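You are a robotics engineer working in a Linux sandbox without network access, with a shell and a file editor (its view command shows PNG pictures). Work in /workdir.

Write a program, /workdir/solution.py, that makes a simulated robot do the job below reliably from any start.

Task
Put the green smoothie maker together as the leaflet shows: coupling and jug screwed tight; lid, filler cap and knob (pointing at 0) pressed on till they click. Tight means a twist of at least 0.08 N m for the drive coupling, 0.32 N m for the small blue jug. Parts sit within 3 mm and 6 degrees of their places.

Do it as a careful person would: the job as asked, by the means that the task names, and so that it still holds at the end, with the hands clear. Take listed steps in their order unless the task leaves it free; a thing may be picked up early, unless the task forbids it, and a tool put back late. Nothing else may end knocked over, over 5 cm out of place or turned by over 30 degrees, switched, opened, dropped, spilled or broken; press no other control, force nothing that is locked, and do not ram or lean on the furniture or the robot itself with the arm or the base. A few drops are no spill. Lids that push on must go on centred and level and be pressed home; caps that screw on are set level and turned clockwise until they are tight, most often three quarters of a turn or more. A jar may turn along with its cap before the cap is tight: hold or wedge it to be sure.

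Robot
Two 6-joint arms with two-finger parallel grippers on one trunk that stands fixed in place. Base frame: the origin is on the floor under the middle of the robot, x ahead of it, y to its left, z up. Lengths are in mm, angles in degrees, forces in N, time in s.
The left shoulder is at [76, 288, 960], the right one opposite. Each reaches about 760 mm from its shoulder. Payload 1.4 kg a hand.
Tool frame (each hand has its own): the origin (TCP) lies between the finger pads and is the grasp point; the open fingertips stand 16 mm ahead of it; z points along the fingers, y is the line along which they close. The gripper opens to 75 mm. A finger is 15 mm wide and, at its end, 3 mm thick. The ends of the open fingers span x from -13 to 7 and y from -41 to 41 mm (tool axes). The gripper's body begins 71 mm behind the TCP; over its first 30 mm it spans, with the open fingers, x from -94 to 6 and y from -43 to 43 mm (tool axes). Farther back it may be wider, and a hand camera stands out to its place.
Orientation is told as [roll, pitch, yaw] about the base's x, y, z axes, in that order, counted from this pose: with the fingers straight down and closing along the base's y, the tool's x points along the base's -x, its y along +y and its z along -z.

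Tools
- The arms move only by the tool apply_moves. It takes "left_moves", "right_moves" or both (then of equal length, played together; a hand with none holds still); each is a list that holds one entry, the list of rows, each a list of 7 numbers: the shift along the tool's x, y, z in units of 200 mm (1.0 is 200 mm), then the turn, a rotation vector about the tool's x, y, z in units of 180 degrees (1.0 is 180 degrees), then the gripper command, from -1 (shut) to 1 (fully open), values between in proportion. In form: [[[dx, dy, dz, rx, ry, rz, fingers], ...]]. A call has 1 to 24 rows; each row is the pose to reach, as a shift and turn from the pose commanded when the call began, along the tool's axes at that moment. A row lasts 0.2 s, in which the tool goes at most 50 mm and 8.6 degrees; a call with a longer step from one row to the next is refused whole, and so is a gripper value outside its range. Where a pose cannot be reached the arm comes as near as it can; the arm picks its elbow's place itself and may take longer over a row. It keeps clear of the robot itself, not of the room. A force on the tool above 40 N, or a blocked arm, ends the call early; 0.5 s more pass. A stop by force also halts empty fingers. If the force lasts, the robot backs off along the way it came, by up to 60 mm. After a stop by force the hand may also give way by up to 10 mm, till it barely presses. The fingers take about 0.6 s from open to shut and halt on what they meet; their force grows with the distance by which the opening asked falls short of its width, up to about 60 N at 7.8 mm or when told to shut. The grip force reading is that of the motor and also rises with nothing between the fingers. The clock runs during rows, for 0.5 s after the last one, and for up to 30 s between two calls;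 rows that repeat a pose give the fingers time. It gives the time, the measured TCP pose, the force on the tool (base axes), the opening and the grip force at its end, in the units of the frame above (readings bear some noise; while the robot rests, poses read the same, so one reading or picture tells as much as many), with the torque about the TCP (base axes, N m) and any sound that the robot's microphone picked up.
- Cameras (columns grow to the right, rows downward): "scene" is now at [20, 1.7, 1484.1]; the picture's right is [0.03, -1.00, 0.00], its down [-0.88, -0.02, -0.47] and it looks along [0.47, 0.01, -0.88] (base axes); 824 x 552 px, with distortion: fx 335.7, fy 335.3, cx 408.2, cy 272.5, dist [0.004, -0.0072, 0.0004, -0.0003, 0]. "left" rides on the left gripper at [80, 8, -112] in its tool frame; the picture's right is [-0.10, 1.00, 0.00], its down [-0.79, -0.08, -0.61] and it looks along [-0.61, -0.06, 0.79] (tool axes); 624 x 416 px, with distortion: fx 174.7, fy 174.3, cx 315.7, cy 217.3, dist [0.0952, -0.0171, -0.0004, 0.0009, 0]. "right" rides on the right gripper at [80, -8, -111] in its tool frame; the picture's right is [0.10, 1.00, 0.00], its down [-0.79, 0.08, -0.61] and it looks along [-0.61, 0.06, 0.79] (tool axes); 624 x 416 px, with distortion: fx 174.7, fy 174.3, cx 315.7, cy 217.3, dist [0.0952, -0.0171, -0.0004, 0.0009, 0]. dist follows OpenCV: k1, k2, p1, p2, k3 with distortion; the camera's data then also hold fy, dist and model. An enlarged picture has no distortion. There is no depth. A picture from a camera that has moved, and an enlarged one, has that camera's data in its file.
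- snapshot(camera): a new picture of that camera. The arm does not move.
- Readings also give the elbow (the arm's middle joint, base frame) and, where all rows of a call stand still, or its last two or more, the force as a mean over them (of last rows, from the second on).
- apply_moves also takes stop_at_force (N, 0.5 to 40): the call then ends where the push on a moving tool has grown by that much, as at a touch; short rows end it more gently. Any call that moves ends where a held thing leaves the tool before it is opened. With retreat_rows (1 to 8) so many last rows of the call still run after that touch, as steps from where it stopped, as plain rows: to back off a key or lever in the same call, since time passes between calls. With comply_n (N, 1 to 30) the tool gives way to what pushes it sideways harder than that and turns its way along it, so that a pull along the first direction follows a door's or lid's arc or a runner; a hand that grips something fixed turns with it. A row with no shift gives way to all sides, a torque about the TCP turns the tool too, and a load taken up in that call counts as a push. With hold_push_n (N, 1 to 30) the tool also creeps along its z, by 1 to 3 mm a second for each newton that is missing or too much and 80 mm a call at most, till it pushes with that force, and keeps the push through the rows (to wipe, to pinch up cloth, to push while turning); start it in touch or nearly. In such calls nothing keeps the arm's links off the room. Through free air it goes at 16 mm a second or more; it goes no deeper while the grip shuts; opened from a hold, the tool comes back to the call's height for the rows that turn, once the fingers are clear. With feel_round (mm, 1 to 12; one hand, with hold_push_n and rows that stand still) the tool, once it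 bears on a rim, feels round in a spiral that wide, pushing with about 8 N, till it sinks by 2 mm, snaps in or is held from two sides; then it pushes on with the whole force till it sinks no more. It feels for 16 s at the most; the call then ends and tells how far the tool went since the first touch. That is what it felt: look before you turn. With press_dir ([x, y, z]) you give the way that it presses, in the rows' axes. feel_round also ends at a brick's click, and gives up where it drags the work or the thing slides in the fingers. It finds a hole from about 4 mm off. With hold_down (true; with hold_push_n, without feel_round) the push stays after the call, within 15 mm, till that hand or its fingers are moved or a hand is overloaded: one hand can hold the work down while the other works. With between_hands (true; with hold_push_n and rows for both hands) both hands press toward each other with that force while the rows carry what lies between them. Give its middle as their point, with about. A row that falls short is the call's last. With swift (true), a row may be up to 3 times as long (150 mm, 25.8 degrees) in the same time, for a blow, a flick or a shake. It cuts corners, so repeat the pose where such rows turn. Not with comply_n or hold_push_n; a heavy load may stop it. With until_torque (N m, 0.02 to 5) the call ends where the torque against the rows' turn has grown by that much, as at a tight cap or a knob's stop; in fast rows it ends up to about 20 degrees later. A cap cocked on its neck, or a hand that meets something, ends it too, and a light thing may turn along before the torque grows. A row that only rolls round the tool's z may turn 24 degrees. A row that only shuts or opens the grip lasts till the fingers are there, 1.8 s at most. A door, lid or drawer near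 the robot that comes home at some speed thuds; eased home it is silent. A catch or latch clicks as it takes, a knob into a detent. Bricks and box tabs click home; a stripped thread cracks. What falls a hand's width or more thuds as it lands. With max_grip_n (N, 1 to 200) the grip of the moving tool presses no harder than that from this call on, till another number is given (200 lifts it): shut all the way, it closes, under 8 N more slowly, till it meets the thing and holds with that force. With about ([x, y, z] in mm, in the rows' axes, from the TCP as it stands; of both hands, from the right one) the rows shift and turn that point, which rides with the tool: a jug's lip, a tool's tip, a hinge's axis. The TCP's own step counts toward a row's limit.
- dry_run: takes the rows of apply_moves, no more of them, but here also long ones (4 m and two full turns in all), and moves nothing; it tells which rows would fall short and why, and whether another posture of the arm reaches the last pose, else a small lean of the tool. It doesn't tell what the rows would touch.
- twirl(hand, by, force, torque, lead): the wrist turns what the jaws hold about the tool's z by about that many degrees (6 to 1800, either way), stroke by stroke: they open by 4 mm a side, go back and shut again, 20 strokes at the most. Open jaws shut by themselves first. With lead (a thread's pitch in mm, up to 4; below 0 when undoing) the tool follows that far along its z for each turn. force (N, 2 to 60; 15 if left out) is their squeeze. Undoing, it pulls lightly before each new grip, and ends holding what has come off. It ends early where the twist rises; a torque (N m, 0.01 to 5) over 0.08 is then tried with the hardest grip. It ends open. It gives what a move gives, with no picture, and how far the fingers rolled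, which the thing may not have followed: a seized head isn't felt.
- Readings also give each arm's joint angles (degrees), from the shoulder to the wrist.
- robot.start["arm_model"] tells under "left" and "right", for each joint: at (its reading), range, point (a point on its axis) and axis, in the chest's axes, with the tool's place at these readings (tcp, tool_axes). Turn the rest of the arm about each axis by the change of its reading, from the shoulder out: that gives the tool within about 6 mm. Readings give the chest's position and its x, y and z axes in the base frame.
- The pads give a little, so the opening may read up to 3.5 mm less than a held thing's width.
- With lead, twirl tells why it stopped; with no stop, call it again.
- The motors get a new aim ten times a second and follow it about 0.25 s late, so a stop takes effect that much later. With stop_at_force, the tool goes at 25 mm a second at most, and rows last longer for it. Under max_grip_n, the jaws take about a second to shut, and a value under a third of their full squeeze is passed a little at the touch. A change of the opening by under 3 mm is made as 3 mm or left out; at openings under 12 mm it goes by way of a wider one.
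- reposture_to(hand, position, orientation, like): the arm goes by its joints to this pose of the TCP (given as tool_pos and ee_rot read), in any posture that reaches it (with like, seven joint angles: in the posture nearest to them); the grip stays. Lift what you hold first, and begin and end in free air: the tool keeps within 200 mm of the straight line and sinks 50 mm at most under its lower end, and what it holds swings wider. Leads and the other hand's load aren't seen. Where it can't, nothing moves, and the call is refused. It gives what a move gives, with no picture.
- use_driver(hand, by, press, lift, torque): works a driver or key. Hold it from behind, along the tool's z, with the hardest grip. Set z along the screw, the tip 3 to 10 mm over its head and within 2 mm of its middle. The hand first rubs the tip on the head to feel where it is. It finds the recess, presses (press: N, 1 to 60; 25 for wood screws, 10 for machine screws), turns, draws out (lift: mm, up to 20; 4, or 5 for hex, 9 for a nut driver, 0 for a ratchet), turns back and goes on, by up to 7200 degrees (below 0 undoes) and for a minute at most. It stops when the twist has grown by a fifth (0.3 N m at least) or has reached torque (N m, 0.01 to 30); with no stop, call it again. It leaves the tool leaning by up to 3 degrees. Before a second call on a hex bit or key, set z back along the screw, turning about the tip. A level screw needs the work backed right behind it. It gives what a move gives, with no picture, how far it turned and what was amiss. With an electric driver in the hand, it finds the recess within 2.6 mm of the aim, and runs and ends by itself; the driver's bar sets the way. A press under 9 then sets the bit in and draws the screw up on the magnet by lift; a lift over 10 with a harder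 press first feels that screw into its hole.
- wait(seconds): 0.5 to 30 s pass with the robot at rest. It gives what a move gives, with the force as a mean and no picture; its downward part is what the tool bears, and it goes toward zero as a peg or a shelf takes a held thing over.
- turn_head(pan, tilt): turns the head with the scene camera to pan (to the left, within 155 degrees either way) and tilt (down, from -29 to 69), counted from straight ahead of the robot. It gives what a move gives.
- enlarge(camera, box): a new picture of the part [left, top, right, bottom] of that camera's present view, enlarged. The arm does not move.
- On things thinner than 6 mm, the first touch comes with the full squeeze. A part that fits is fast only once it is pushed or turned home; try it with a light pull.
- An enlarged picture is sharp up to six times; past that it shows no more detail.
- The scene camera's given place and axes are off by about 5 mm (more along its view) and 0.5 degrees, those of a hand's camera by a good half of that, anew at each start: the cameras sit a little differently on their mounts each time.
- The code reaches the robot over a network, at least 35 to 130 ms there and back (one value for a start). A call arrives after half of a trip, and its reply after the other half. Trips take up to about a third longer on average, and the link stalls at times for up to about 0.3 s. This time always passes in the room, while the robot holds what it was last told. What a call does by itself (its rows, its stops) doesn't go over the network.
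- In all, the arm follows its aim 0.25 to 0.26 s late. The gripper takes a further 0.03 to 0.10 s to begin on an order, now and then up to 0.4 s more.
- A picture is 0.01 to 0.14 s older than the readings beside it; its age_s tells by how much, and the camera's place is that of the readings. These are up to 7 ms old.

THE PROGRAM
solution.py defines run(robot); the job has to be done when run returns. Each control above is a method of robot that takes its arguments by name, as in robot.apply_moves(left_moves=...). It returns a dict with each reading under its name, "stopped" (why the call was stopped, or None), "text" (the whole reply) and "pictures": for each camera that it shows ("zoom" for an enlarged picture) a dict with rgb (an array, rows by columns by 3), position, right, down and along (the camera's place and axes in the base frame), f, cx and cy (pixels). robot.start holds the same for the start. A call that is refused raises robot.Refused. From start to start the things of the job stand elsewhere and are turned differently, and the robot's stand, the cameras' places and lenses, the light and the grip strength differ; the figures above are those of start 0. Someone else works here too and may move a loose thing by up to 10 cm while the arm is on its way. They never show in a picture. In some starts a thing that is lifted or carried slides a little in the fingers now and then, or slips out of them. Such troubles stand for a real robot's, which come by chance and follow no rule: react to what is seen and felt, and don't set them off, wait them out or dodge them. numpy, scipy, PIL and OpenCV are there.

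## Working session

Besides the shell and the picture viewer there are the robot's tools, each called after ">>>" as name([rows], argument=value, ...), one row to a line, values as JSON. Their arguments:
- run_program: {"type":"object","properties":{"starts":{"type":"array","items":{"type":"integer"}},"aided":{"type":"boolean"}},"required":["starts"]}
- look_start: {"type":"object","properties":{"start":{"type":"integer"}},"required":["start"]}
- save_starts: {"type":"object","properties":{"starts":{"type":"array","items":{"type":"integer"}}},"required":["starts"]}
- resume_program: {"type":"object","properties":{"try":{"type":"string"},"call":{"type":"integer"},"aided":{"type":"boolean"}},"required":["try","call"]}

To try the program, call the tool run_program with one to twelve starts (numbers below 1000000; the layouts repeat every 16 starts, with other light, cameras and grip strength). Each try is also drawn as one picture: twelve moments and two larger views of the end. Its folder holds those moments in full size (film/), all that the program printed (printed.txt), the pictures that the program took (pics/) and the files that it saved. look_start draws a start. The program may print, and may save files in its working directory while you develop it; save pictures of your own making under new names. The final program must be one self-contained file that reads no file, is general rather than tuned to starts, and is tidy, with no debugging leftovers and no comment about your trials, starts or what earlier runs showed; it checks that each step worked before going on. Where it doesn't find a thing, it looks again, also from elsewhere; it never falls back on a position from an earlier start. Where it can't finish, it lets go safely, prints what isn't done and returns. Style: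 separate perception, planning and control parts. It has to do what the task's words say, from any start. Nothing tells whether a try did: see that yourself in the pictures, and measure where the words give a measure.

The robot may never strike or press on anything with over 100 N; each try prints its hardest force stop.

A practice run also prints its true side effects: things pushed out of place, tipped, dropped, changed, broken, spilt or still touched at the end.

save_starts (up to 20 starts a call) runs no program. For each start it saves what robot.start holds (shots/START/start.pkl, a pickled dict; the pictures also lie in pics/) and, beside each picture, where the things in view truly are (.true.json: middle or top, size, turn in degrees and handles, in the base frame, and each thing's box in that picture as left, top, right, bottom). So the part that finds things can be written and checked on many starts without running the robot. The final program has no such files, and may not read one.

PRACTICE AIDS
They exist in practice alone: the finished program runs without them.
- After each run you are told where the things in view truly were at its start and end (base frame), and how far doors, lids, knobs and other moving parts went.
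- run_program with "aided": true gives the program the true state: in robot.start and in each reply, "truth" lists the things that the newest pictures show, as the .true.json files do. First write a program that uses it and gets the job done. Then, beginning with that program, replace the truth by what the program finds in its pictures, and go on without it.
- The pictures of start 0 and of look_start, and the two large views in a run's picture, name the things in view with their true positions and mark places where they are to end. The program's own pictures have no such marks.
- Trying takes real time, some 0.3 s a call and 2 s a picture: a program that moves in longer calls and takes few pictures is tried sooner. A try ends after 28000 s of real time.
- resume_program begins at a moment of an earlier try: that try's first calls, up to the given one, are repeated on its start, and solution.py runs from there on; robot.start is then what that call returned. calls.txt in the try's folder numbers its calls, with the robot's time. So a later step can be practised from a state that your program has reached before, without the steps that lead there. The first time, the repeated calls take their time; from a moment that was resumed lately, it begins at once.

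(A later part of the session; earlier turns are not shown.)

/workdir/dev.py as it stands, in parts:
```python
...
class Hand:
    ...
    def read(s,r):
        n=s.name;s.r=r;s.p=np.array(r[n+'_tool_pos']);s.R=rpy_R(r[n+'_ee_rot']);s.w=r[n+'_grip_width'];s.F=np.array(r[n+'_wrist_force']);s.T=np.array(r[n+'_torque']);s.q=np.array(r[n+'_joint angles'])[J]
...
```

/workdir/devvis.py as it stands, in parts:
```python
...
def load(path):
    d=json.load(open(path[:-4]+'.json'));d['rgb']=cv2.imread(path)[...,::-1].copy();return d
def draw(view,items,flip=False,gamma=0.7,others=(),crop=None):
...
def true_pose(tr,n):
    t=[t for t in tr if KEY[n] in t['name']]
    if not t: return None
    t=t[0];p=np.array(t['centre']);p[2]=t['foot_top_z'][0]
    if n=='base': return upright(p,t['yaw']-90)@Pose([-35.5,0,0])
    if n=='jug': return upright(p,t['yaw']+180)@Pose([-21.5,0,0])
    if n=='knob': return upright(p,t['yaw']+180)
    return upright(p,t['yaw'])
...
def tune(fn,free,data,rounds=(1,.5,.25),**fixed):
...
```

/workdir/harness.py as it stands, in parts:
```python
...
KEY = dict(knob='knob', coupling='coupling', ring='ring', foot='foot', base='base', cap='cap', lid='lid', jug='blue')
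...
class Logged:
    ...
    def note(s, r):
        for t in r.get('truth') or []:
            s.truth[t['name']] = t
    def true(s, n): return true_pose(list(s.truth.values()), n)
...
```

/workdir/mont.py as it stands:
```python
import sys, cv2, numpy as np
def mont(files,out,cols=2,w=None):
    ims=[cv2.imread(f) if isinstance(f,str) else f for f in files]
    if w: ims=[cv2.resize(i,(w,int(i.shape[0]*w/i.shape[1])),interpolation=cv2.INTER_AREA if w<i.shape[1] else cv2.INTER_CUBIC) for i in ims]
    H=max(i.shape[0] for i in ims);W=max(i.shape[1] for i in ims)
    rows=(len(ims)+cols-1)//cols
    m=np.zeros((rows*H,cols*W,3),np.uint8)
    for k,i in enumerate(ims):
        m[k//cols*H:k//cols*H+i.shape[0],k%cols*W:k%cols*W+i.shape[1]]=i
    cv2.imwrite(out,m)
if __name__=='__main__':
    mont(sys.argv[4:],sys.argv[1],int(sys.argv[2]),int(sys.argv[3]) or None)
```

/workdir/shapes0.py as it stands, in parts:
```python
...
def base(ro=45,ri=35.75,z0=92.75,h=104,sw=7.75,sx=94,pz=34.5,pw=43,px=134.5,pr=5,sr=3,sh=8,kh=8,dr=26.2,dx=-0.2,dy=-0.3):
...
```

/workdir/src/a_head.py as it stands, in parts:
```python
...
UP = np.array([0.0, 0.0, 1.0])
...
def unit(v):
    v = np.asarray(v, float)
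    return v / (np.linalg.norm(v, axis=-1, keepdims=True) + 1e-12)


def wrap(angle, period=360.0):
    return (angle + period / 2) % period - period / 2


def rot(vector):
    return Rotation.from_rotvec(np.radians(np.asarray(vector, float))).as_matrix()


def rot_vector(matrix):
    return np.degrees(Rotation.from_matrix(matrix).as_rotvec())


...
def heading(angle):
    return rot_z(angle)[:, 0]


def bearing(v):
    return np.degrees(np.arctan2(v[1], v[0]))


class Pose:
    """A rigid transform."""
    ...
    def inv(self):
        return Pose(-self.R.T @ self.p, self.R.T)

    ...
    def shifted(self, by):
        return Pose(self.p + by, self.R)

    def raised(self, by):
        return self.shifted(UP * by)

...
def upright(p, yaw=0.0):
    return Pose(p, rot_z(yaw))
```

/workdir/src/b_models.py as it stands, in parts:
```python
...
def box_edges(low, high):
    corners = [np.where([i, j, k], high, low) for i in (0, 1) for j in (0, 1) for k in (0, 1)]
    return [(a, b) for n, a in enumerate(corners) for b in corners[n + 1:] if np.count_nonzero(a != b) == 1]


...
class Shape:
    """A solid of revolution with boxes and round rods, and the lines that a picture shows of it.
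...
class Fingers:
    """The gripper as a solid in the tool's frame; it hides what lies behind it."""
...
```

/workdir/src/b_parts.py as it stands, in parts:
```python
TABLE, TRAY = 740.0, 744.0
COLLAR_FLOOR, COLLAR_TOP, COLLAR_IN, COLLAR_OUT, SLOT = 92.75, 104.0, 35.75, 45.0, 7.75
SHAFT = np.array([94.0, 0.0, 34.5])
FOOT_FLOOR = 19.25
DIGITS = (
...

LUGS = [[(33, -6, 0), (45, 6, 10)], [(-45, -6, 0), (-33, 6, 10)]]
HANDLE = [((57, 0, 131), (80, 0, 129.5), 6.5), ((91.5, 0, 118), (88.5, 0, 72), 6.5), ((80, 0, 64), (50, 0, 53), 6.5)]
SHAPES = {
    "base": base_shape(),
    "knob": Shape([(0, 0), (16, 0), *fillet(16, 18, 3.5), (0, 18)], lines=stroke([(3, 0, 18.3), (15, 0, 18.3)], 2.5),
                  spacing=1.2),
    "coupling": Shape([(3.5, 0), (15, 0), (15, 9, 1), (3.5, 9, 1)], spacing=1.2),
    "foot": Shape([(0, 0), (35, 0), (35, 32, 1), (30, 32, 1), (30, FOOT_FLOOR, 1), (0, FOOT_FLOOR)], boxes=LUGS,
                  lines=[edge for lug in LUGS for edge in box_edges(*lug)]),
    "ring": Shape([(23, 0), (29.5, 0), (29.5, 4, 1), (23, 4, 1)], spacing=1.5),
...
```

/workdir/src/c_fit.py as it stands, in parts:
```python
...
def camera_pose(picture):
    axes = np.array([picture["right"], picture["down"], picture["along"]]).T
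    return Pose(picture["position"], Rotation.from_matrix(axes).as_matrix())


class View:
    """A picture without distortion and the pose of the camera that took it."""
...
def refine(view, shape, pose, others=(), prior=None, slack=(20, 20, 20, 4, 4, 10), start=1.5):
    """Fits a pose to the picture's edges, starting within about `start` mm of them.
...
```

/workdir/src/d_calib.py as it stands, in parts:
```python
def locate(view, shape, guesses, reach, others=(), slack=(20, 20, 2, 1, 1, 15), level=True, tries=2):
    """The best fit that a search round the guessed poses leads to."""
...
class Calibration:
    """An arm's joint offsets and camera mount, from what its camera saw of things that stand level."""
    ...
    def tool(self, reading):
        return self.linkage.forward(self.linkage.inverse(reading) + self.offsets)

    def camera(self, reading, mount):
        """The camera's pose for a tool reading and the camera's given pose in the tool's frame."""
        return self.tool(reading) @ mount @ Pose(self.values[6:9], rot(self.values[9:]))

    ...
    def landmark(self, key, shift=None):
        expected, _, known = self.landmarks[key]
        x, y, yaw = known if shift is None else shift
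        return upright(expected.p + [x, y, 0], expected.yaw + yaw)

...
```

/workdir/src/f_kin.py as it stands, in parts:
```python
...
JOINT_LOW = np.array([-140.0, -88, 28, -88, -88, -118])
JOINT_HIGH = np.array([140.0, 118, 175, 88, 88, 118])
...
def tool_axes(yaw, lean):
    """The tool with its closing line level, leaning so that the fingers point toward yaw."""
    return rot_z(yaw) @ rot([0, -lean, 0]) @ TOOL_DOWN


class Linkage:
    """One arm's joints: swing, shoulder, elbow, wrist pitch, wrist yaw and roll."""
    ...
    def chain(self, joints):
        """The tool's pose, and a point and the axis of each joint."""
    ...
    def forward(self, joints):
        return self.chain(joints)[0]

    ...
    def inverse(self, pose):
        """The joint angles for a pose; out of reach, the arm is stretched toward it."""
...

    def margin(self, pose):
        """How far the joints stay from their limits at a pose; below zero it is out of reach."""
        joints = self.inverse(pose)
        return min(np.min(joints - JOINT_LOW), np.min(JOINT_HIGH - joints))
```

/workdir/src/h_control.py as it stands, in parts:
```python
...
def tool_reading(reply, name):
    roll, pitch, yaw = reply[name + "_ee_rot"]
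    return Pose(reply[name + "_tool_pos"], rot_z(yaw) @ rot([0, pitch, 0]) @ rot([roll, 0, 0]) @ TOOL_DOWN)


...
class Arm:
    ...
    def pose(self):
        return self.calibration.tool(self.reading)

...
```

View /workdir/pics/m.png

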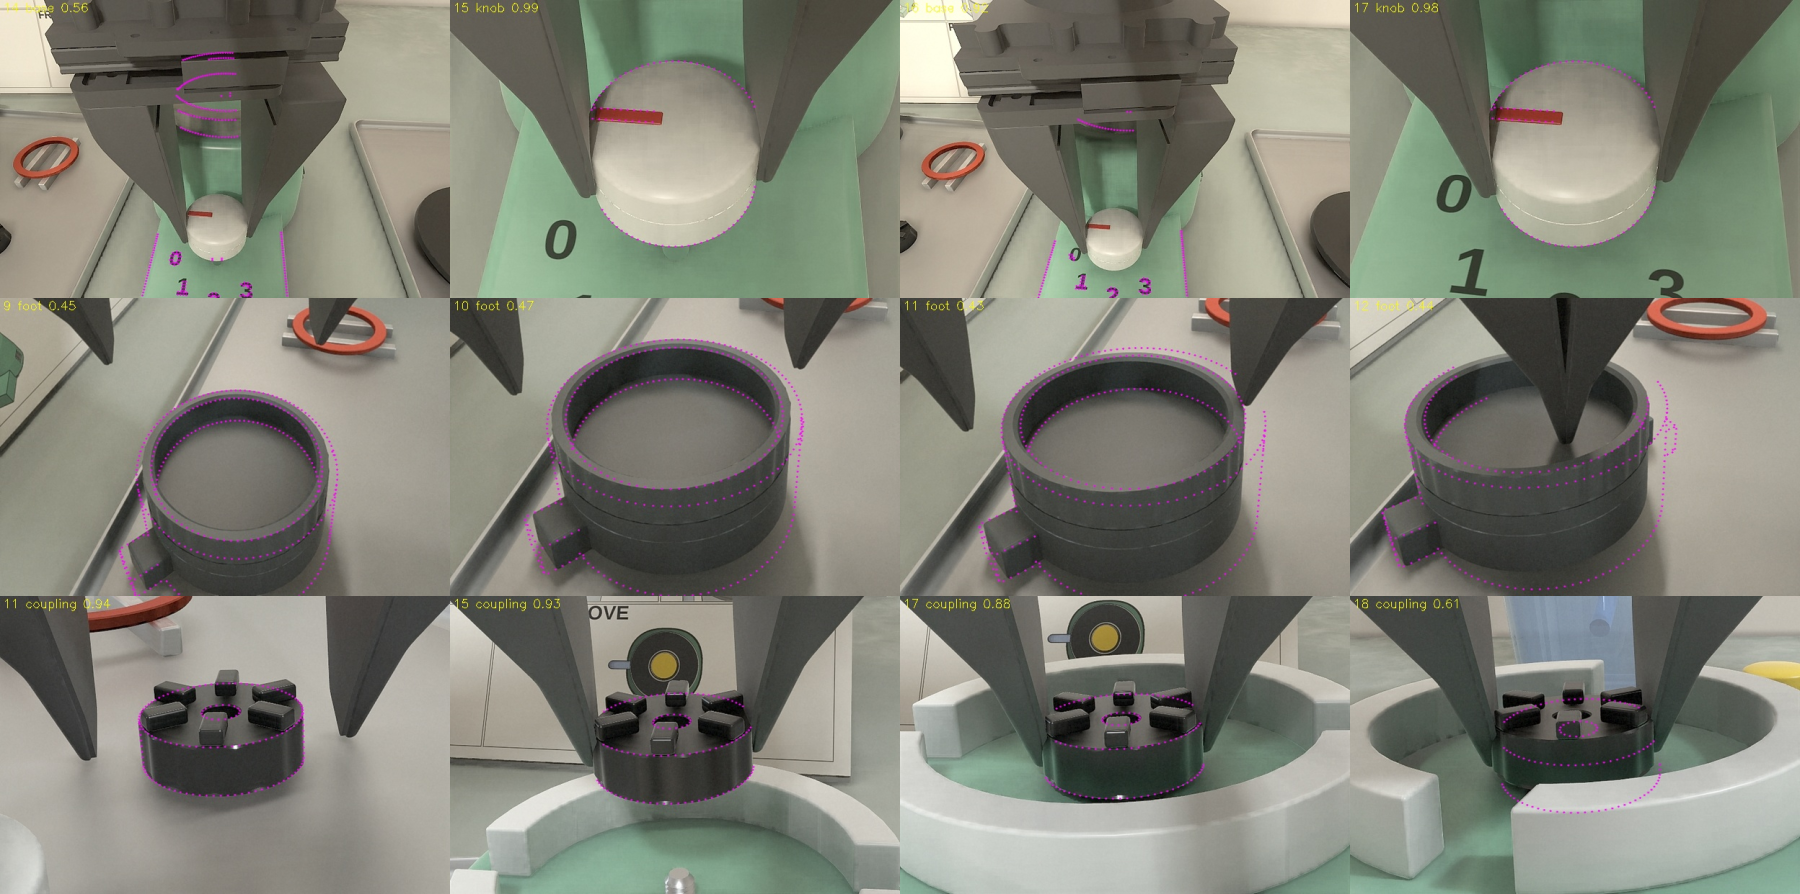

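```bash
cd /workdir && cat > dv.py <<'EOF'
import os
for f in ('a_head','b_models','b_parts','c_fit','d_calib','e_survey','f_kin','g_plan','h_control'):
    if os.path.exists(f'/workdir/src/{f}.py'): exec(open(f'/workdir/src/{f}.py').read())
_s=open('/workdir/devvis.py').read().split('\n',1)[1]
exec(_s)
EOF
cat > t7.py <<'EOF'
exec(open('dv.py').read())
log,press,tr=pickle.load(open('runs/008_start12/log.pkl','rb'))
S=pickle.load(open('shots/12/start.pkl','rb'));base=true_pose(tr,'base')
out=[]
for h,sg in (('left',1),('right',-1)):
    k=Linkage(sg);c=Calibration(k);mount=tool_reading(S,h).inv@camera_pose(S['pictures'][h]);prev=None;b=base
    for name,cp,cR,r,pic in log:
        if name!=h: continue
        reading=camera_pose(pic)@mount.inv;v=View(pic,c.camera(reading,mount));v.reading,v.mount=reading,mount
        o=[(Fingers(75),c.tool(reading))]
        f=locate(v,SHAPES['base'],[b.shifted(unit(b.p-v.pose.p)*d) for d in (-15,0,15)],30,o,slack=(20,20,20,5,5,5),level=False)
        if f.quality>.75:
            c.note('base',base,5.,v,f);b=c.landmark('base')
            out.append((h,k.inverse(reading),k.inverse(Pose(cp,cR))-k.inverse(reading),mount.p,mount.R,(v.pose.inv@f.pose).p,(v.pose.inv@f.pose).R,c.sightings[-1][4],f.quality))
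    print(h,c.values)
    for o in out:
        if o[0]!=h: continue
        P=k.forward(o[1]+c.offsets)@mount@Pose(c.values[6:9],rot(c.values[9:]))@Pose(o[5],o[6])
        print('  %.2f'%o[8],o[1].round(0),o[2].round(1),P@[0,0,100]-b@[0,0,100],rot_vector(P.R@b.R.T))
pickle.dump((out,base.p,base.R),open('cal12b.pkl','wb'))
EOF
python3 t7.py
```

```text
left [ 0.79  0.52 -0.05  4.39  0.38 -0.08 -2.98  2.04 -1.34 -0.22  0.25  0.46]
  0.87 [-30.  20. 119. -16.   2.  -2.] [-0.   0.6 -0.8 -0.3 -0.9  0.6] [ 0.51 -2.46  0.02] [-0.03  0.02 -0.02]
  0.96 [-26.  48.  45.  58. -13.  23.] [ 0.2  0.6 -1.1  0.5 -0.3  0.2] [ 8.36 -2.22  9.92] [-0.98 -1.47 -0.29]
  0.94 [-24.  33.  88.  12. -19.  18.] [ 0.4 -0.9  2.3 -1.1 -0.7 -0.4] [-1.68  1.32 -2.79] [-0.03  0.42  0.12]
  0.97 [-36.  45.  54.  60.  13. -33.] [-0.4  1.1 -0.8  0.5  0.4 -0.4] [-0.84 -0.4  -0.46] [0.15 0.2  0.13]
  0.97 [-40.  56.  39.  61.  40. -56.] [-0.3  0.7 -0.9  0.3  0.6 -0.2] [ 0.22 -0.8   1.31] [ 0.06  0.21 -0.42]
  0.94 [-20.  39.  80.  15. -41.  32.] [ 0.4  1.  -1.5  1.7 -0.6  0.9] [ 0.37  0.35 -0.44] [-0.29  0.01 -0.1 ]
  0.92 [-36.  23. 100.  11.  15. -13.] [-0.1 -0.7 -0.4  0.6  0.1 -0.5] [ 0.23 -0.6   1.1 ] [0.04 0.06 0.54]
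  0.95 [-35.  30.  90.   9.  17. -13.] [ 0.2  0.9 -1.1  0.4  0.3 -0. ] [1.18 1.76 0.23] [0.01 0.03 0.37]
  0.98 [-39.  44.  58.  52.  26. -43.] [-0.4  1.2 -1.6  1.5  0.6 -0.6] [-0.87 -0.03 -0.  ] [ 0.06  0.2  -0.21]
  0.93 [-17.  35.  76.  33. -39.  43.] [ 0.4  0.9 -1.   0.7 -0.7  0.6] [ 0.34  1.11 -0.68] [-0.26  0.02 -0.18]
  0.95 [-22.  42.  74.  23. -33.  33.] [-0.1  1.  -1.1 -0.1  0.4 -0.4] [-1.25 -2.39 -0.39] [-0.25  0.04 -0.3 ]
  0.98 [-41.  37.  71.  33.  40. -39.] [-0.1  0.9 -0.9  0.6  0.3 -0.5] [-0.47  0.07  0.54] [-0.04  0.15 -0.01]
  0.92 [-41.  37.  91.   7.  40. -31.] [-0.  -1.4  0.8 -1.3 -0.4  0.8] [0.57 0.37 1.98] [-0.07  0.05  0.07]
  0.96 [-39.  21. 101.   5.  25. -18.] [ 0.3 -0.7  1.1  0.2 -0.4  0.4] [1.15 2.19 0.88] [-0.04  0.13  0.32]
  0.90 [-19.  45.  59.  50. -34.  51.] [ 0.4  1.  -0.8  0.6 -0.6  0.5] [ 0.19  1.   -1.05] [-0.31  0.08 -0.28]
  0.96 [-33.  41.  57.  52.  11. -19.] [-0.1  0.4 -0.1 -0.1  0.1 -0.2] [-0.66 -0.03 -0.53] [0.13 0.15 0.25]
  0.96 [-24.  38.  72.  28. -25.  25.] [ 0.5  1.4 -1.   0.1 -0.8  0.5] [ 0.72  0.75 -0.44] [-0.23  0.04  0.  ]
  0.95 [-27.  44.  55.  50.  -9.  16.] [-0.2  0.8 -0.5  0.7  0.1 -0.4] [-0.76 -1.35 -0.45] [-0.1   0.11 -0.19]
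right [ 0.37  0.24  0.1   1.54 -1.57 -1.73  2.49 -1.16 -0.42  0.18  0.46  0.06]
  0.96 [30. 30. 86. 12.  8. -6.] [-0.1  0.5  0.5 -1.3  0.5 -0.8] [-1.12  2.24 -0.7 ] [0.07 0.04 0.26]
  0.95 [33. 60. 36. 56. -4.  8.] [ 0.3  0.5 -0.2  0.1 -0.3  0.5] [-0.61  1.84  0.1 ] [-0.06 -0.   -0.07]
  0.96 [29. 28. 95.  3. 10. -7.] [-0.6 -0.8  0.5 -0.9  0.7 -0.4] [ 0.65 -0.26  0.09] [ 0.13 -0.11  0.09]
  0.95 [33. 28. 98.  5. -1.  1.] [-0.2 -0.3  0.1  0.1 -0.2  0.2] [-1.11  1.11  0.17] [ 0.07 -0.04  0.16]
  0.92 [ 42.  32.  94.   7. -28.  24.] [ 0.   1.  -0.7  0.1 -0.2  0.2] [-1.5   1.04 -0.31] [ 0.03  0.1  -0.53]
  0.98 [ 40.  53.  46.  60. -22.  43.] [-0.2  0.6  0.1 -0.1  0.3  0.4] [ 1.01 -0.73 -0.29] [-0.02  0.12  0.26]
  0.92 [ 39.  26. 102.  -4. -19.  12.] [-0.3 -0.8  0.4 -0.5  0.3 -0.2] [ 0.92 -1.28  0.49] [ 0.07 -0.08 -0.58]
  0.93 [32. 42. 62. 50.  0. -0.] [-0.4  0.8 -0.6  0.5  0.2 -0.4] [-0.09 -0.55 -0.81] [0.05 0.25 0.31]
  0.97 [ 30.  50.  49.  52.   8. -15.] [-0.3  0.6 -0.5  0.5  0.3 -0.5] [ 0.39 -0.17 -0.18] [0.11 0.09 0.31]
  0.92 [ 26.  44.  66.  44.  17. -29.] [-0.4 -1.4  0.6 -0.7  0.4 -0.7] [-0.33  0.38  0.33] [0.19 0.02 0.43]
  0.92 [ 37.  37.  87.  10. -17.  16.] [ 0.1 -0.1  0.2 -0.1 -0.3  0.3] [-1.23  0.96 -0.07] [ 0.01 -0.01 -0.37]
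  0.93 [ 35.  51.  54.  43. -11.  16.] [-0.3  1.3 -1.4  0.9  0.5  0.5] [ 0.45 -0.86 -0.12] [-0.03  0.05 -0.49]
  0.93 [32. 47. 50. 54.  3. -5.] [-0.4  0.2 -2.8  1.6  0.4 -0.6] [ 0.9  -0.61  0.76] [0.11 0.07 0.3 ]
  0.95 [31. 30. 91. 12.  3. -3.] [-0.2 -1.   0.3 -0.5 -0.1  0.5] [ 0.48 -0.82  0.24] [0.14 0.01 0.01]
  0.90 [ 45.  41.  81.  17. -44.  38.] [ 0.1  1.5 -1.3  0.5 -0.4  0.2] [-1.23  0.82  0.6 ] [-0.03  0.05 -0.47]
  0.98 [ 40.  52.  52.  43. -35.  42.] [-0.1  1.5 -1.6  1.   0.4  0.4] [ 0.7  -1.14 -0.14] [-0.09  0.08  0.23]
  0.95 [ 36.  21. 102.   1. -10.   7.] [-0.3 -0.7  0.3 -0.5  0.6 -0.4] [ 0.87 -1.14 -0.07] [ 0.04 -0.04 -0.44]
  0.96 [ 28.  48.  53.  40.  20. -24.] [-0.3  1.2 -0.8  0.2  0.3 -0.2] [ 0.74 -0.35 -0.49] [0.12 0.08 0.15]
```

```bash
cd /workdir && cat > t8.py <<'EOF'
exec(open('dv.py').read())
out,bp,bR=pickle.load(open('cal12b.pkl','rb'));g=Pose(bp,bR)
def grav(k,q):
    T,P,A=k.chain(q);ms=[(1,(P[1]+P[2])/2,1.4),(2,(P[2]+P[3])/2,1.0),(3,P[4],.4),(4,P[4]+T.R[:,2]*40,.4),(5,T@[-35,0,-80],.7)]
    return np.array([sum(m*9.81e-3*np.cross(c-P[j],[0,0,-1])@A[j] for l,c,m in ms if l>=j) for j in range(6)])
for h,sg in (('left',1),('right',-1)):
  k=Linkage(sg);D=[o for i,o in enumerate(out) if o[0]==h and i not in (1,2)];G=[grav(k,o[1]) for o in D]
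  for mode in ('off','off+back','off+sag+back'):
    def res(x,raw=False):
        E=[];B=upright(g.p+[x[12],x[13],0],g.yaw+x[14]);W=[]
        for o,gr in zip(D,G):
            dq=x[:6].copy()
            if 'sag' in mode: dq+=x[15:21]*gr
            if 'back' in mode: dq-=x[21:27]*np.clip(o[2]/.2,-1,1)
            P=k.forward(o[1]+dq)@Pose(o[3],o[4])@Pose(x[6:9],rot(x[9:12]))@Pose(o[5],o[6])
            r=rot_vector(P.R@B.R.T);E.append(np.r_[P@[0,0,100]-B@[0,0,100],r]);W.append(E[-1]/[.4,.4,.4,.12,.12,.12])
        if raw: return np.array(E)
        return np.r_[np.ravel(W),x[:6]/2,x[6:9]/2,x[9:12]/.35,x[12:15]/1,x[15:21]/.5,x[21:27]/.3]
    s=least_squares(res,np.zeros(27),loss='soft_l1');x=s.x
    print(h,mode,len(D),'rms',res(x,True).std(0),'\n  off',x[:6],'cam',x[6:12],'\n  sag',x[15:21],'back',x[21:])
print(np.array(G).round(1)[:6])
EOF
python3 t8.py
cat > t9.py <<'EOF'
exec(open('dv.py').read())
fs=sorted(glob.glob('runs/011_start12/pics/*zoom.png'))[8:12]
ims=[]
for f in fs[:3]:
    v=View(load(f));im=v.rgb[...,::-1];im=np.clip((im/255.)**.5*330,0,255).astype(np.uint8);ims.append(cv2.rotate(im,cv2.ROTATE_180))
mont(ims[1:],'pics/m.png',2,900)
EOF
python3 t9.py
```

```text
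left off 16 rms [0.59 1.33 0.99 0.1  0.05 0.27] 
  off [ 0.16  0.29  0.43  4.05  0.51 -0.12] cam [-2.64  2.63 -0.98 -0.16  0.21  0.44] 
  sag [0. 0. 0. 0. 0. 0.] back [0. 0. 0. 0. 0. 0.]
left off+back 16 rms [0.3  0.62 0.68 0.1  0.08 0.27] 
  off [ 0.25  0.83 -0.27  4.23  0.54  0.2 ] cam [-2.6   2.59 -2.29 -0.17  0.06  0.22] 
  sag [-0. -0.  0. -0. -0. -0.] back [0.18 0.11 0.03 0.04 0.02 0.1 ]
left off+sag+back 16 rms [0.24 0.65 0.62 0.09 0.09 0.23] 
  off [0.26 0.47 0.68 4.15 0.53 0.17] cam [-2.67  1.66 -1.43 -0.37  0.09  0.26] 
  sag [ 0.    0.03 -0.19  0.42  0.7   0.  ] back [ 0.18  0.11  0.02 -0.    0.01  0.08]
right off 18 rms [0.87 1.05 0.42 0.05 0.07 0.35] 
  off [ 0.67  0.26  0.04  1.51 -1.7  -1.64] cam [ 2.52 -1.25 -0.47  0.29  0.5   0.04] 
  sag [0. 0. 0. 0. 0. 0.] back [0. 0. 0. 0. 0. 0.]
right off+back 18 rms [0.53 0.76 0.34 0.07 0.06 0.37] 
  off [ 0.43  0.64 -0.48  1.58 -1.65 -1.65] cam [ 2.97 -0.72 -0.91  0.35  0.41  0.02] 
  sag [ 0.  0. -0.  0.  0. -0.] back [0.16 0.05 0.04 0.07 0.01 0.11]
right off+sag+back 18 rms [0.53 0.75 0.31 0.05 0.07 0.32] 
  off [ 0.44  0.72  0.01  1.73 -1.76 -1.59] cam [ 2.73 -1.17  0.53 -0.02  0.45  0.03] 
  sag [ 0.   -0.01 -0.1   0.29  1.34 -0.  ] back [ 0.16  0.04  0.04  0.06 -0.01  0.08]
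[[ 0.  10.4  6.2  1.4 -0.1 -0. ]
 [ 0.  12.9  5.7  0.8  0.  -0. ]
 [ 0.  10.   6.1  1.4 -0.1 -0. ]
 [ 0.   9.8  5.9  1.4  0.   0. ]
 [ 0.  10.2  5.8  1.2  0.2 -0. ]
 [ 0.  12.1  5.5  0.6  0.2  0. ]]
```

View /workdir/pics/m.png

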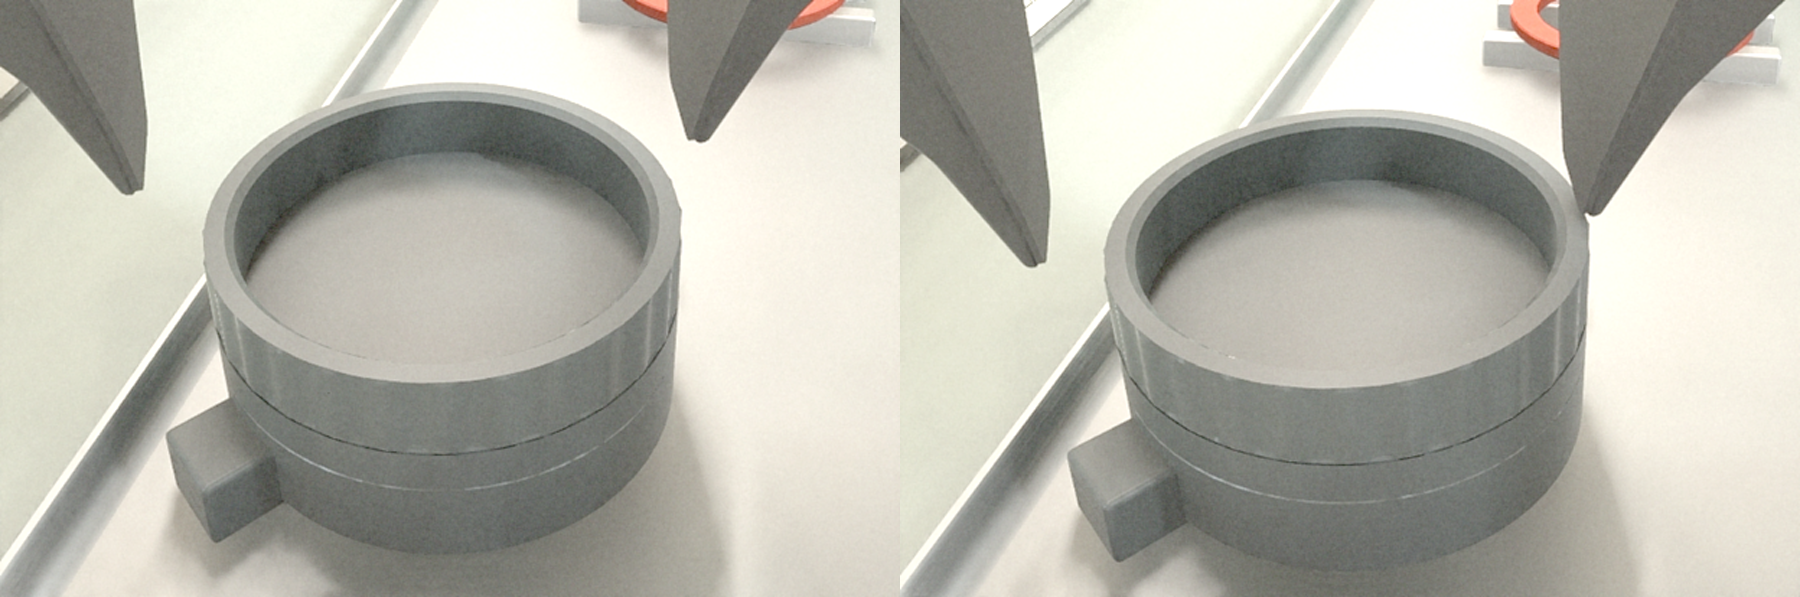

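```bash
cd /workdir && cat >> shapes0.py <<'EOF'

def foot(r=35,h=32,ri=30,rc=32,zc=30,fl=19.25,lw=6,lh=11,lr=45,rl=35):
    lugs=[[(33,-lw,0),(lr,lw,lh)],[(-lr,-lw,0),(-33,lw,lh)]]
    return Shape([(0,0),(rl,0),(r,h,1),(rc,h,1),(ri,zc,1),(ri,fl,1),(0,fl)],boxes=lugs,lines=sum([box_edges(*b) for b in lugs],[]))
EOF
cat > t9.py <<'EOF'
exec(open('dv.py').read())
data=[];ims=[]
fs=sorted(glob.glob('runs/011_start12/pics/*zoom.png'))[8:11]
sh=foot()
for f in fs:
    v=View(load(f));g=upright([555,348,756],-120)
    best=None
    for dz in (-20,-10,0,10,20):
        fit=locate(v,sh,[g.shifted(unit(g.p-v.pose.p)*dz)],40,slack=(20,20,20,5,5,10),level=False)
        if best is None or fit.quality>best.quality: best=fit
    print(f,best.quality,best.pose.p,best.pose.tilt);data.append(dict(v=v,pose=best.pose,prior=best.pose,slack=(20,20,20,5,5,10)))
par=tune(foot,['ri','rc','zc','fl','lw','lh','lr','rl','h'],data,rounds=(.5,.25))
sh=foot(**par)
for d in data:
    f=refine(d['v'],sh,d['pose'],slack=d['slack'],start=.8);print(f.quality,f.pose.p,f.pose.tilt);ims.append(draw(d['v'],[(sh,f.pose)],flip=True,gamma=.5))
mont(ims,'pics/m.png',3,620)
EOF
python3 t9.py
```

```text
runs/011_start12/pics/037_zoom.png 0.7182355800738135 [553.28 358.01 743.95] 4.169741711414165
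runs/011_start12/pics/042_zoom.png 0.715705274498981 [551.58 358.29 746.18] 4.250758286234429
runs/011_start12/pics/048_zoom.png 0.7236489246888982 [549.95 358.56 743.31] 4.080215931033359
foot 0.734 {'r': 35, 'h': 31.75, 'ri': 31.5, 'rc': 32, 'zc': 30, 'fl': 19.0, 'lw': 6.5, 'lh': 10.0, 'lr': 45.5, 'rl': 35}
0.8525030801462573 [553.31 357.76 743.98] 4.096597097131206
0.8625814038653706 [551.87 357.66 746.03] 4.322989327528935
0.8463659753332605 [550.27 357.9  743.2 ] 4.170249583346262
```

View /workdir/pics/m.png

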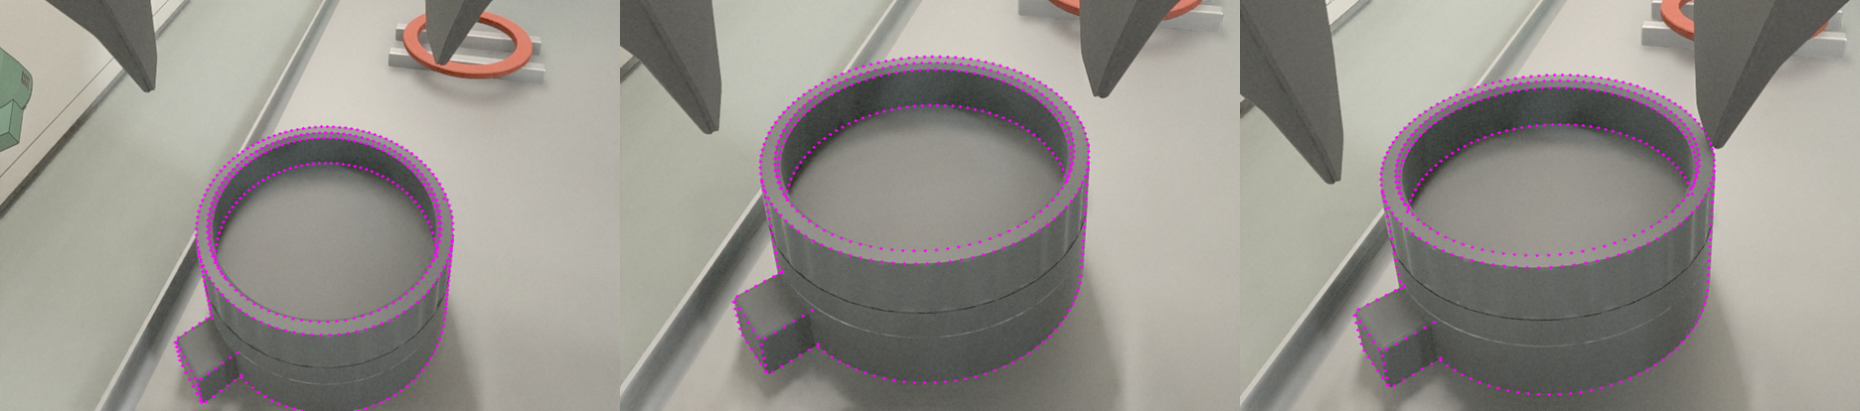

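```bash
cd /workdir && python3 - <<'EOF'
s=open('src/b_parts.py').read()
s=s.replace('LUGS = [[(33, -6, 0), (45, 6, 10)], [(-45, -6, 0), (-33, 6, 10)]]','LUGS = [[(33, -6.5, 0), (45.25, 6.5, 10)], [(-45.25, -6.5, 0), (-33, 6.5, 10)]]')
s=s.replace('''Shape([(0, 0), (35, 0), (35, 32, 1), (30, 32, 1), (30, FOOT_FLOOR, 1), (0, FOOT_FLOOR)], boxes=LUGS,
                  lines=''','''Shape([(0, 0), (35, 0), (35, 32, 1), (32.5, 32), (31.25, 30.2, 1), (31.25, FOOT_FLOOR, 1), (0, FOOT_FLOOR)],
                  boxes=LUGS, lines=''')
s=s.replace('FOOT_FLOOR = 19.25','FOOT_FLOOR = 19.0')
open('src/b_parts.py','w').write(s)
EOF
cat > src/g_plan.py <<'EOF'


# =============================================================================
# Planning: clearance, grasps and routes
# =============================================================================

# What each thing fills: tubes (inner radius, outer radius, bottom, top) and boxes (low corner, high corner).
BULK = {
    "base": ([(0, 63, 0, 55), (0, 57, 55, 82), (0, 50, 82, COLLAR_FLOOR), (COLLAR_IN, COLLAR_OUT, 90, COLLAR_TOP)],
             [((40, -43, 0), (134.5, 43, 34.5))]),
    "knob": ([(0, 16, 0, 18)], []),
    "coupling": ([(0, 15, 0, 12)], []),
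    "foot": ([(0, 35, 0, FOOT_FLOOR), (31, 35, 0, 32)], [((-45, -7, 0), (45, 7, 10))]),
    "ring": ([(23, 30, 0, 4)], []),
    "jug": ([(0, 44, 0, 35), (42, 50, 35, 95), (49, 53, 95, 125), (52, 55, 125, 150)], [((48, -7, 46), (99, 7, 138))]),
    "lid": ([(0, 58, 0, 15), (18, 26, 0, 30)], []),
    "cap": ([(0, 22, 0, 28)], []),
    "mounting plate": ([], [((-70, -405, 875), (157, 405, 900))]),
    "table": ([], [((-2000, -2000, 0), (2000, 2000, TRAY))]),
}


def clearance(spheres, things):
    """The least gap between spheres (..., n, 4) and the named things at their poses."""
    points, least = spheres[..., :3], np.inf
    for name, pose in things.items():
        local = pose.inv @ points
        flat = np.stack([np.hypot(local[..., 0], local[..., 1]), local[..., 2]], axis=-1)
        tubes, boxes = BULK[name]
        spans = [(flat, (r0 or -r1, z0), (r1, z1)) for r0, r1, z0, z1 in tubes] + [(local, *box) for box in boxes]
        for where, low, high in spans:
            outside = np.maximum(np.subtract(low, where), where - high)
            gap = np.linalg.norm(np.maximum(outside, 0), axis=-1) + np.minimum(outside.max(axis=-1), 0)
            least = np.minimum(least, (gap - spheres[..., 3]).min(axis=-1))
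    return least


def hand_spheres(opening, side, tip_allowance=0.0):
    """Spheres (x, y, z, radius) that cover the hand, in the tool's frame."""
    spheres = []
    for back in (0, 7, 15, 24, 35, 48, 63, 80):
        radius = -tip_allowance * max(0, 1 - back / 30)
        for x in np.linspace(-7 - 0.9 * back, 7, 2 + back // 14):
            for y in (opening / 2, opening / 2 + min(3 + 0.36 * back, 26)):
                spheres += [(x, y, 16 - back, radius), (x, -y, 16 - back, radius)]
    spheres += [(x, y, -88, 19) for x in (-78, -44, -10) for y in (-32, 0, 32)]
    spheres += [(-44, 0, z, 38) for z in (-125, -165, -205)]
    return np.array(spheres + [(84, 8 * side, -117, 24), (45, 0, -130, 16)], float)


def part_spheres(name, held):
    """Points on the outside of a held part, in the tool's frame."""
    tubes, boxes = BULK[name]
    points = [r * heading(a) + z * UP for _, r, *ends in tubes for z in ends for a in range(0, 360, 30)]
    points += [corner for box in boxes for edge in box_edges(*box) for corner in edge]
    return np.hstack([held @ np.array(points), np.zeros((len(points), 1))])


def placed(spheres, poses):
    return np.array([np.hstack([pose @ spheres[:, :3], spheres[:, 3:]]) for pose in poses])


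class Grip:
    """How a part is taken: across its middle, or by its wall at that radius, with the fingertips at that height."""

    def __init__(self, opening, height, wall=0.0, force=200):
        self.opening, self.height, self.wall, self.force = opening, height, wall, force

    def pose(self, part, yaw, lean, side=0):
        axes = tool_axes(yaw, lean)
        toe = axes @ [7 if lean >= 0 else -7, 0, 16]
        spot = part @ (self.height * UP) + side * self.wall * heading(yaw + 90) - axes @ [1, 0, 9]
        return Pose([spot[0], spot[1], (part @ (self.height * UP))[2] - toe[2]], axes)


GRIPS = {
    "base": Grip(32, COLLAR_FLOOR + 2, wall=40.4),
    "knob": Grip(48, 3),
    "coupling": Grip(46, 1.5, force=30),
    "foot": Grip(24, 22, wall=33),
    "ring": Grip(24, -0.5, wall=26.25, force=15),
    "jug": Grip(24, 136, wall=53.5),
    "lid": Grip(72, 17.5),
    "cap": Grip(62, 10.5),
}
YAWS = np.arange(-180, 180, 5)
LEANS = np.arange(0, 65, 5)


class Planner:
    """Chooses grasps and routes for one arm."""

    def __init__(self, linkage, calibration, side):
        self.linkage, self.calibration, self.side = linkage, calibration, side

    def margin(self, pose):
        """How far the joints stay from their limits at a pose; below zero it is out of reach."""
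        joints = self.linkage.inverse(pose) - self.calibration.offsets
        return min(np.min(joints - JOINT_LOW), np.min(JOINT_HIGH - joints))

    def within_reach(self, pose):
        joints = self.linkage.inverse(pose) - self.calibration.offsets
        return np.clip(joints, JOINT_LOW + 3, JOINT_HIGH - 3) + self.calibration.offsets

    def merits(self, name, part, lean, side, things, rise=35.0):
        """How good each of YAWS is for holding the part at that pose; below zero it will not do."""
        poses = [GRIPS[name].pose(part, yaw, lean, side) for yaw in YAWS]
        reach = np.array([min(self.margin(pose) - 5, self.margin(pose.raised(rise)) - 1) for pose in poses])
        merit = np.minimum(reach / 15, 1)
        near = np.flatnonzero(reach > 0)
        if len(near):
            spheres = placed(hand_spheres(GRIPS[name].opening, self.side, 9), [poses[i] for i in near])
            room = (clearance(spheres, things) - 3) / 8
            merit[near] = np.minimum(merit[near], room) * 0.6 + 0.4 * merit[near] * (room > 0)
        straight = np.cos(np.radians(YAWS - bearing(part.p - self.linkage.root)))
        return np.where(merit > 0, merit + 0.1 * (1 + straight) + 0.15 * np.cos(np.radians(2 * lean - 30)), -1.0)

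    def table(self, name, part, things, leans=LEANS, rise=35.0):
        sides = (-1, 1) if GRIPS[name].wall else (0,)
        return {(lean, side): self.merits(name, part, lean, side, things, rise) for lean in leans for side in sides}

    def route(self, start, end, spheres, things):
        """Poses from start to end by way of the joints, raised as far as it takes to stay clear."""
        wanted = min(18.0, *clearance(placed(spheres, [start, end]), things)) - 1
        best, best_room = None, -np.inf
        for level in np.arange(min(start.p[2], end.p[2]), 1130, 25):
            stations = [self.linkage.inverse(start)]
            stations += [self.within_reach(pose.raised(level - pose.p[2])) for pose in (start, end) if level > pose.p[2]]
            stations.append(self.linkage.inverse(end))
            path = [self.linkage.forward(joints) for a, b in zip(stations, stations[1:])
                    for joints in np.linspace(a, b, int(np.abs(b - a).max() / 4) + 2)[1:]]
            room = clearance(placed(spheres, path), things).min()
            if room > best_room + 0.5:
                best, best_room = path, room
            if room >= wanted:
                break
        return best


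def best_transfer(picks, puts, turns=None):
    """The best (merit, lean, side, pick yaw, put yaw), for a part that must turn by one of turns (None: by any)."""
    best = (-1.0, 0, 0, 0, 0)
    for key, pick in picks.items():
        put = puts[key]
        options = [(pick.argmax(), YAWS[put.argmax()], min(pick.max(), put.max()) + 0.1 * (pick.max() + put.max()))]
        if turns is not None:
            options = []
            for turn in turns:
                shifted = np.minimum(*(np.roll(put, -int(way(turn / 5))) for way in (np.floor, np.ceil)))
                both = np.minimum(pick, shifted) + 0.1 * (pick + shifted)
                options.append((both.argmax(), YAWS[both.argmax()] + turn, both.max()))
        for index, put_yaw, merit in options:
            best = max(best, (merit, *key, YAWS[index], put_yaw))
    return best
EOF
python3 - <<'EOF'
s=open('/workdir/src/f_kin.py').read()
s=s[:s.index('\n    def margin')]
open('/workdir/src/f_kin.py','w').write(s)
EOF
cat > t10.py <<'EOF'
exec(open('dv.py').read())
import sys
for s in range(16):
    T=json.load(open(glob.glob(f'shots/{s}/pics/*scene*.true.json')[0]))['things']
    for c in ('left','right'): T+=json.load(open(glob.glob(f'shots/{s}/pics/*{c}*.true.json')[0]))['things']
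    th={n:true_pose(T,n) for n in KEY};
    if any(v is None for v in th.values()): print(s,[k for k,v in th.items() if v is None]);th={k:v for k,v in th.items() if v}
    th['table']=Pose();th['mounting plate']=Pose()
    b=th['base']
    if s not in (0,2,3,15): b=th['base']=upright([440 if s==9 else 495,0,740],b.yaw)
    seats=dict(knob=b@upright(SHAFT,-90),coupling=b@Pose(94*UP),foot=b@upright(COLLAR_FLOOR*UP,90),ring=b@Pose(128*UP),jug=b@upright(115*UP,0),lid=b@Pose(255*UP),cap=b@Pose(277*UP))
    out=[];t=time.time()
    for n in seats:
        if n not in th: continue
        sd=1 if n in ('knob','coupling','foot','ring') else -1
        k=Linkage(sd);P=Planner(k,Calibration(k),sd)
        picks=P.table(n,th[n],th);part=th[n];th[n]=seats[n]
        if n=='jug': th[n]=upright(seats[n].p,0)
        puts=P.table(n,th[n],th,rise=25)
        turn=wrap(seats[n].yaw-part.yaw)
        r=best_transfer(picks,puts,{'knob':[turn],'foot':[turn,turn+180]}.get(n))
        out.append('%s %.1f L%d s%d %d>%d'%(n[:4],*r))
        if n=='ring': del th[n]
    print(s,' | '.join(out),'%.0fs'%(time.time()-t))
EOF
python3 t10.py
```

```text
0 knob -1.0 L5 s0 -170>-110 | coup 1.6 L15 s0 -40>-35 | foot 1.6 L15 s1 -45>-4 | ring 1.6 L15 s1 -20>-35 | jug 1.3 L50 s1 20>35 | lid 1.6 L35 s0 10>35 | cap 1.6 L40 s0 0>35 4s
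1 knob 1.6 L30 s0 35>-18 | coup 1.6 L20 s0 -15>-35 | foot 1.6 L20 s1 -25>-6 | ring 1.6 L20 s1 -15>-20 | jug 1.6 L35 s-1 -5>30 | lid 1.6 L40 s0 10>35 | cap 1.5 L45 s0 -10>35 4s
2 knob -1.0 L10 s0 -75>-172 | coup 1.6 L15 s0 -40>-40 | foot 1.6 L15 s1 -30>-22 | ring 1.6 L15 s1 -25>-40 | jug 1.4 L45 s-1 0>35 | lid 1.6 L30 s0 15>35 | cap 1.6 L35 s0 0>35 4s
3 knob -1.0 L15 s0 -70>-205 | coup 1.6 L15 s0 -40>-45 | foot 1.6 L15 s1 -25>-21 | ring 1.6 L15 s1 -25>-45 | jug 1.2 L50 s-1 -10>35 | lid 1.6 L25 s0 15>35 | cap 1.6 L40 s0 0>35 4s
4 knob 1.6 L25 s0 -30>-18 | coup 1.0 L45 s0 -75>-35 | foot 1.6 L20 s-1 20>293 | ring 1.6 L20 s1 -25>-20 | jug 1.6 L35 s-1 -15>30 | lid 1.6 L40 s0 -5>35 | cap 1.5 L45 s0 -25>35 4s
5 knob 1.5 L0 s0 55>218 | coup 1.4 L40 s0 -80>-35 | foot 1.6 L25 s-1 -45>-13 | ring 1.6 L25 s1 -25>-35 | jug 1.6 L35 s-1 -15>30 | lid 1.6 L40 s0 -5>35 | cap 1.5 L45 s0 -25>35 4s
6 knob 1.5 L30 s0 65>-10 | coup 1.6 L20 s0 -20>-35 | foot 1.6 L20 s1 0>334 | ring 1.6 L20 s1 -15>-20 | jug 1.6 L35 s1 -5>40 | lid 1.6 L40 s0 15>35 | cap 1.5 L45 s0 -5>35 4s
7 knob 1.3 L35 s0 -100>26 | coup 1.6 L20 s0 -15>-35 | foot 1.6 L20 s-1 45>-79 | ring 1.6 L20 s1 -15>-20 | jug 1.6 L35 s1 0>40 | lid 1.6 L40 s0 15>35 | cap 1.5 L45 s0 -10>35 4s
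8 knob 1.5 L0 s0 20>-135 | coup 1.6 L20 s0 -10>-35 | foot 1.6 L20 s1 -10>-23 | ring 1.6 L20 s1 -10>-20 | jug 1.6 L35 s-1 5>30 | lid 1.6 L40 s0 15>35 | cap 1.5 L45 s0 -5>35 4s
9 knob -1.0 L15 s0 5>-135 | coup 1.6 L15 s0 -25>-40 | foot 1.6 L20 s1 0>315 | ring 1.6 L15 s1 -20>-40 | jug 1.6 L30 s1 -5>40 | lid 1.6 L35 s0 5>40 | cap 1.6 L35 s0 -20>40 4s
10 knob 1.6 L20 s0 -45>1 | coup 1.6 L20 s0 -20>-35 | foot 1.6 L20 s-1 30>297 | ring 1.6 L20 s1 -15>-20 | jug 1.6 L35 s-1 -5>30 | lid 1.6 L40 s0 15>35 | cap 1.5 L45 s0 -10>35 5s
11 knob 1.5 L5 s0 35>-140 | coup 1.4 L35 s0 -70>-35 | foot 1.6 L20 s-1 20>-67 | ring 1.6 L20 s1 -25>-20 | jug 1.6 L35 s-1 -15>30 | lid 1.6 L40 s0 0>35 | cap 1.5 L45 s0 -25>35 4s
12 knob 1.5 L25 s0 -85>11 | coup 1.6 L20 s0 -15>-35 | foot 1.6 L20 s1 -30>-2 | ring 1.6 L20 s1 -10>-20 | jug 1.6 L35 s-1 0>30 | lid 1.6 L40 s0 20>35 | cap 1.5 L45 s0 -5>35 4s
13 knob 1.5 L0 s0 80>221 | coup 1.6 L20 s0 -10>-35 | foot 1.6 L20 s1 -10>-23 | ring 1.6 L20 s1 -10>-20 | jug 1.6 L35 s1 5>40 | lid 1.6 L40 s0 20>35 | cap 1.5 L45 s0 0>35 4s
14 knob 1.1 L45 s0 -65>42 | coup 1.6 L20 s0 -10>-35 | foot 1.6 L20 s1 -20>-11 | ring 1.6 L20 s1 -10>-20 | jug 1.6 L35 s-1 5>30 | lid 1.6 L40 s0 15>35 | cap 1.5 L45 s0 -10>35 4s
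15 ['cap']
15 knob 0.8 L0 s0 -135>-98 | coup 1.6 L15 s0 -40>-40 | foot 1.6 L20 s1 -25>308 | ring 1.6 L15 s1 -20>-40 | jug 0.8 L60 s-1 -10>35 | lid 1.6 L30 s0 20>35 4s
```

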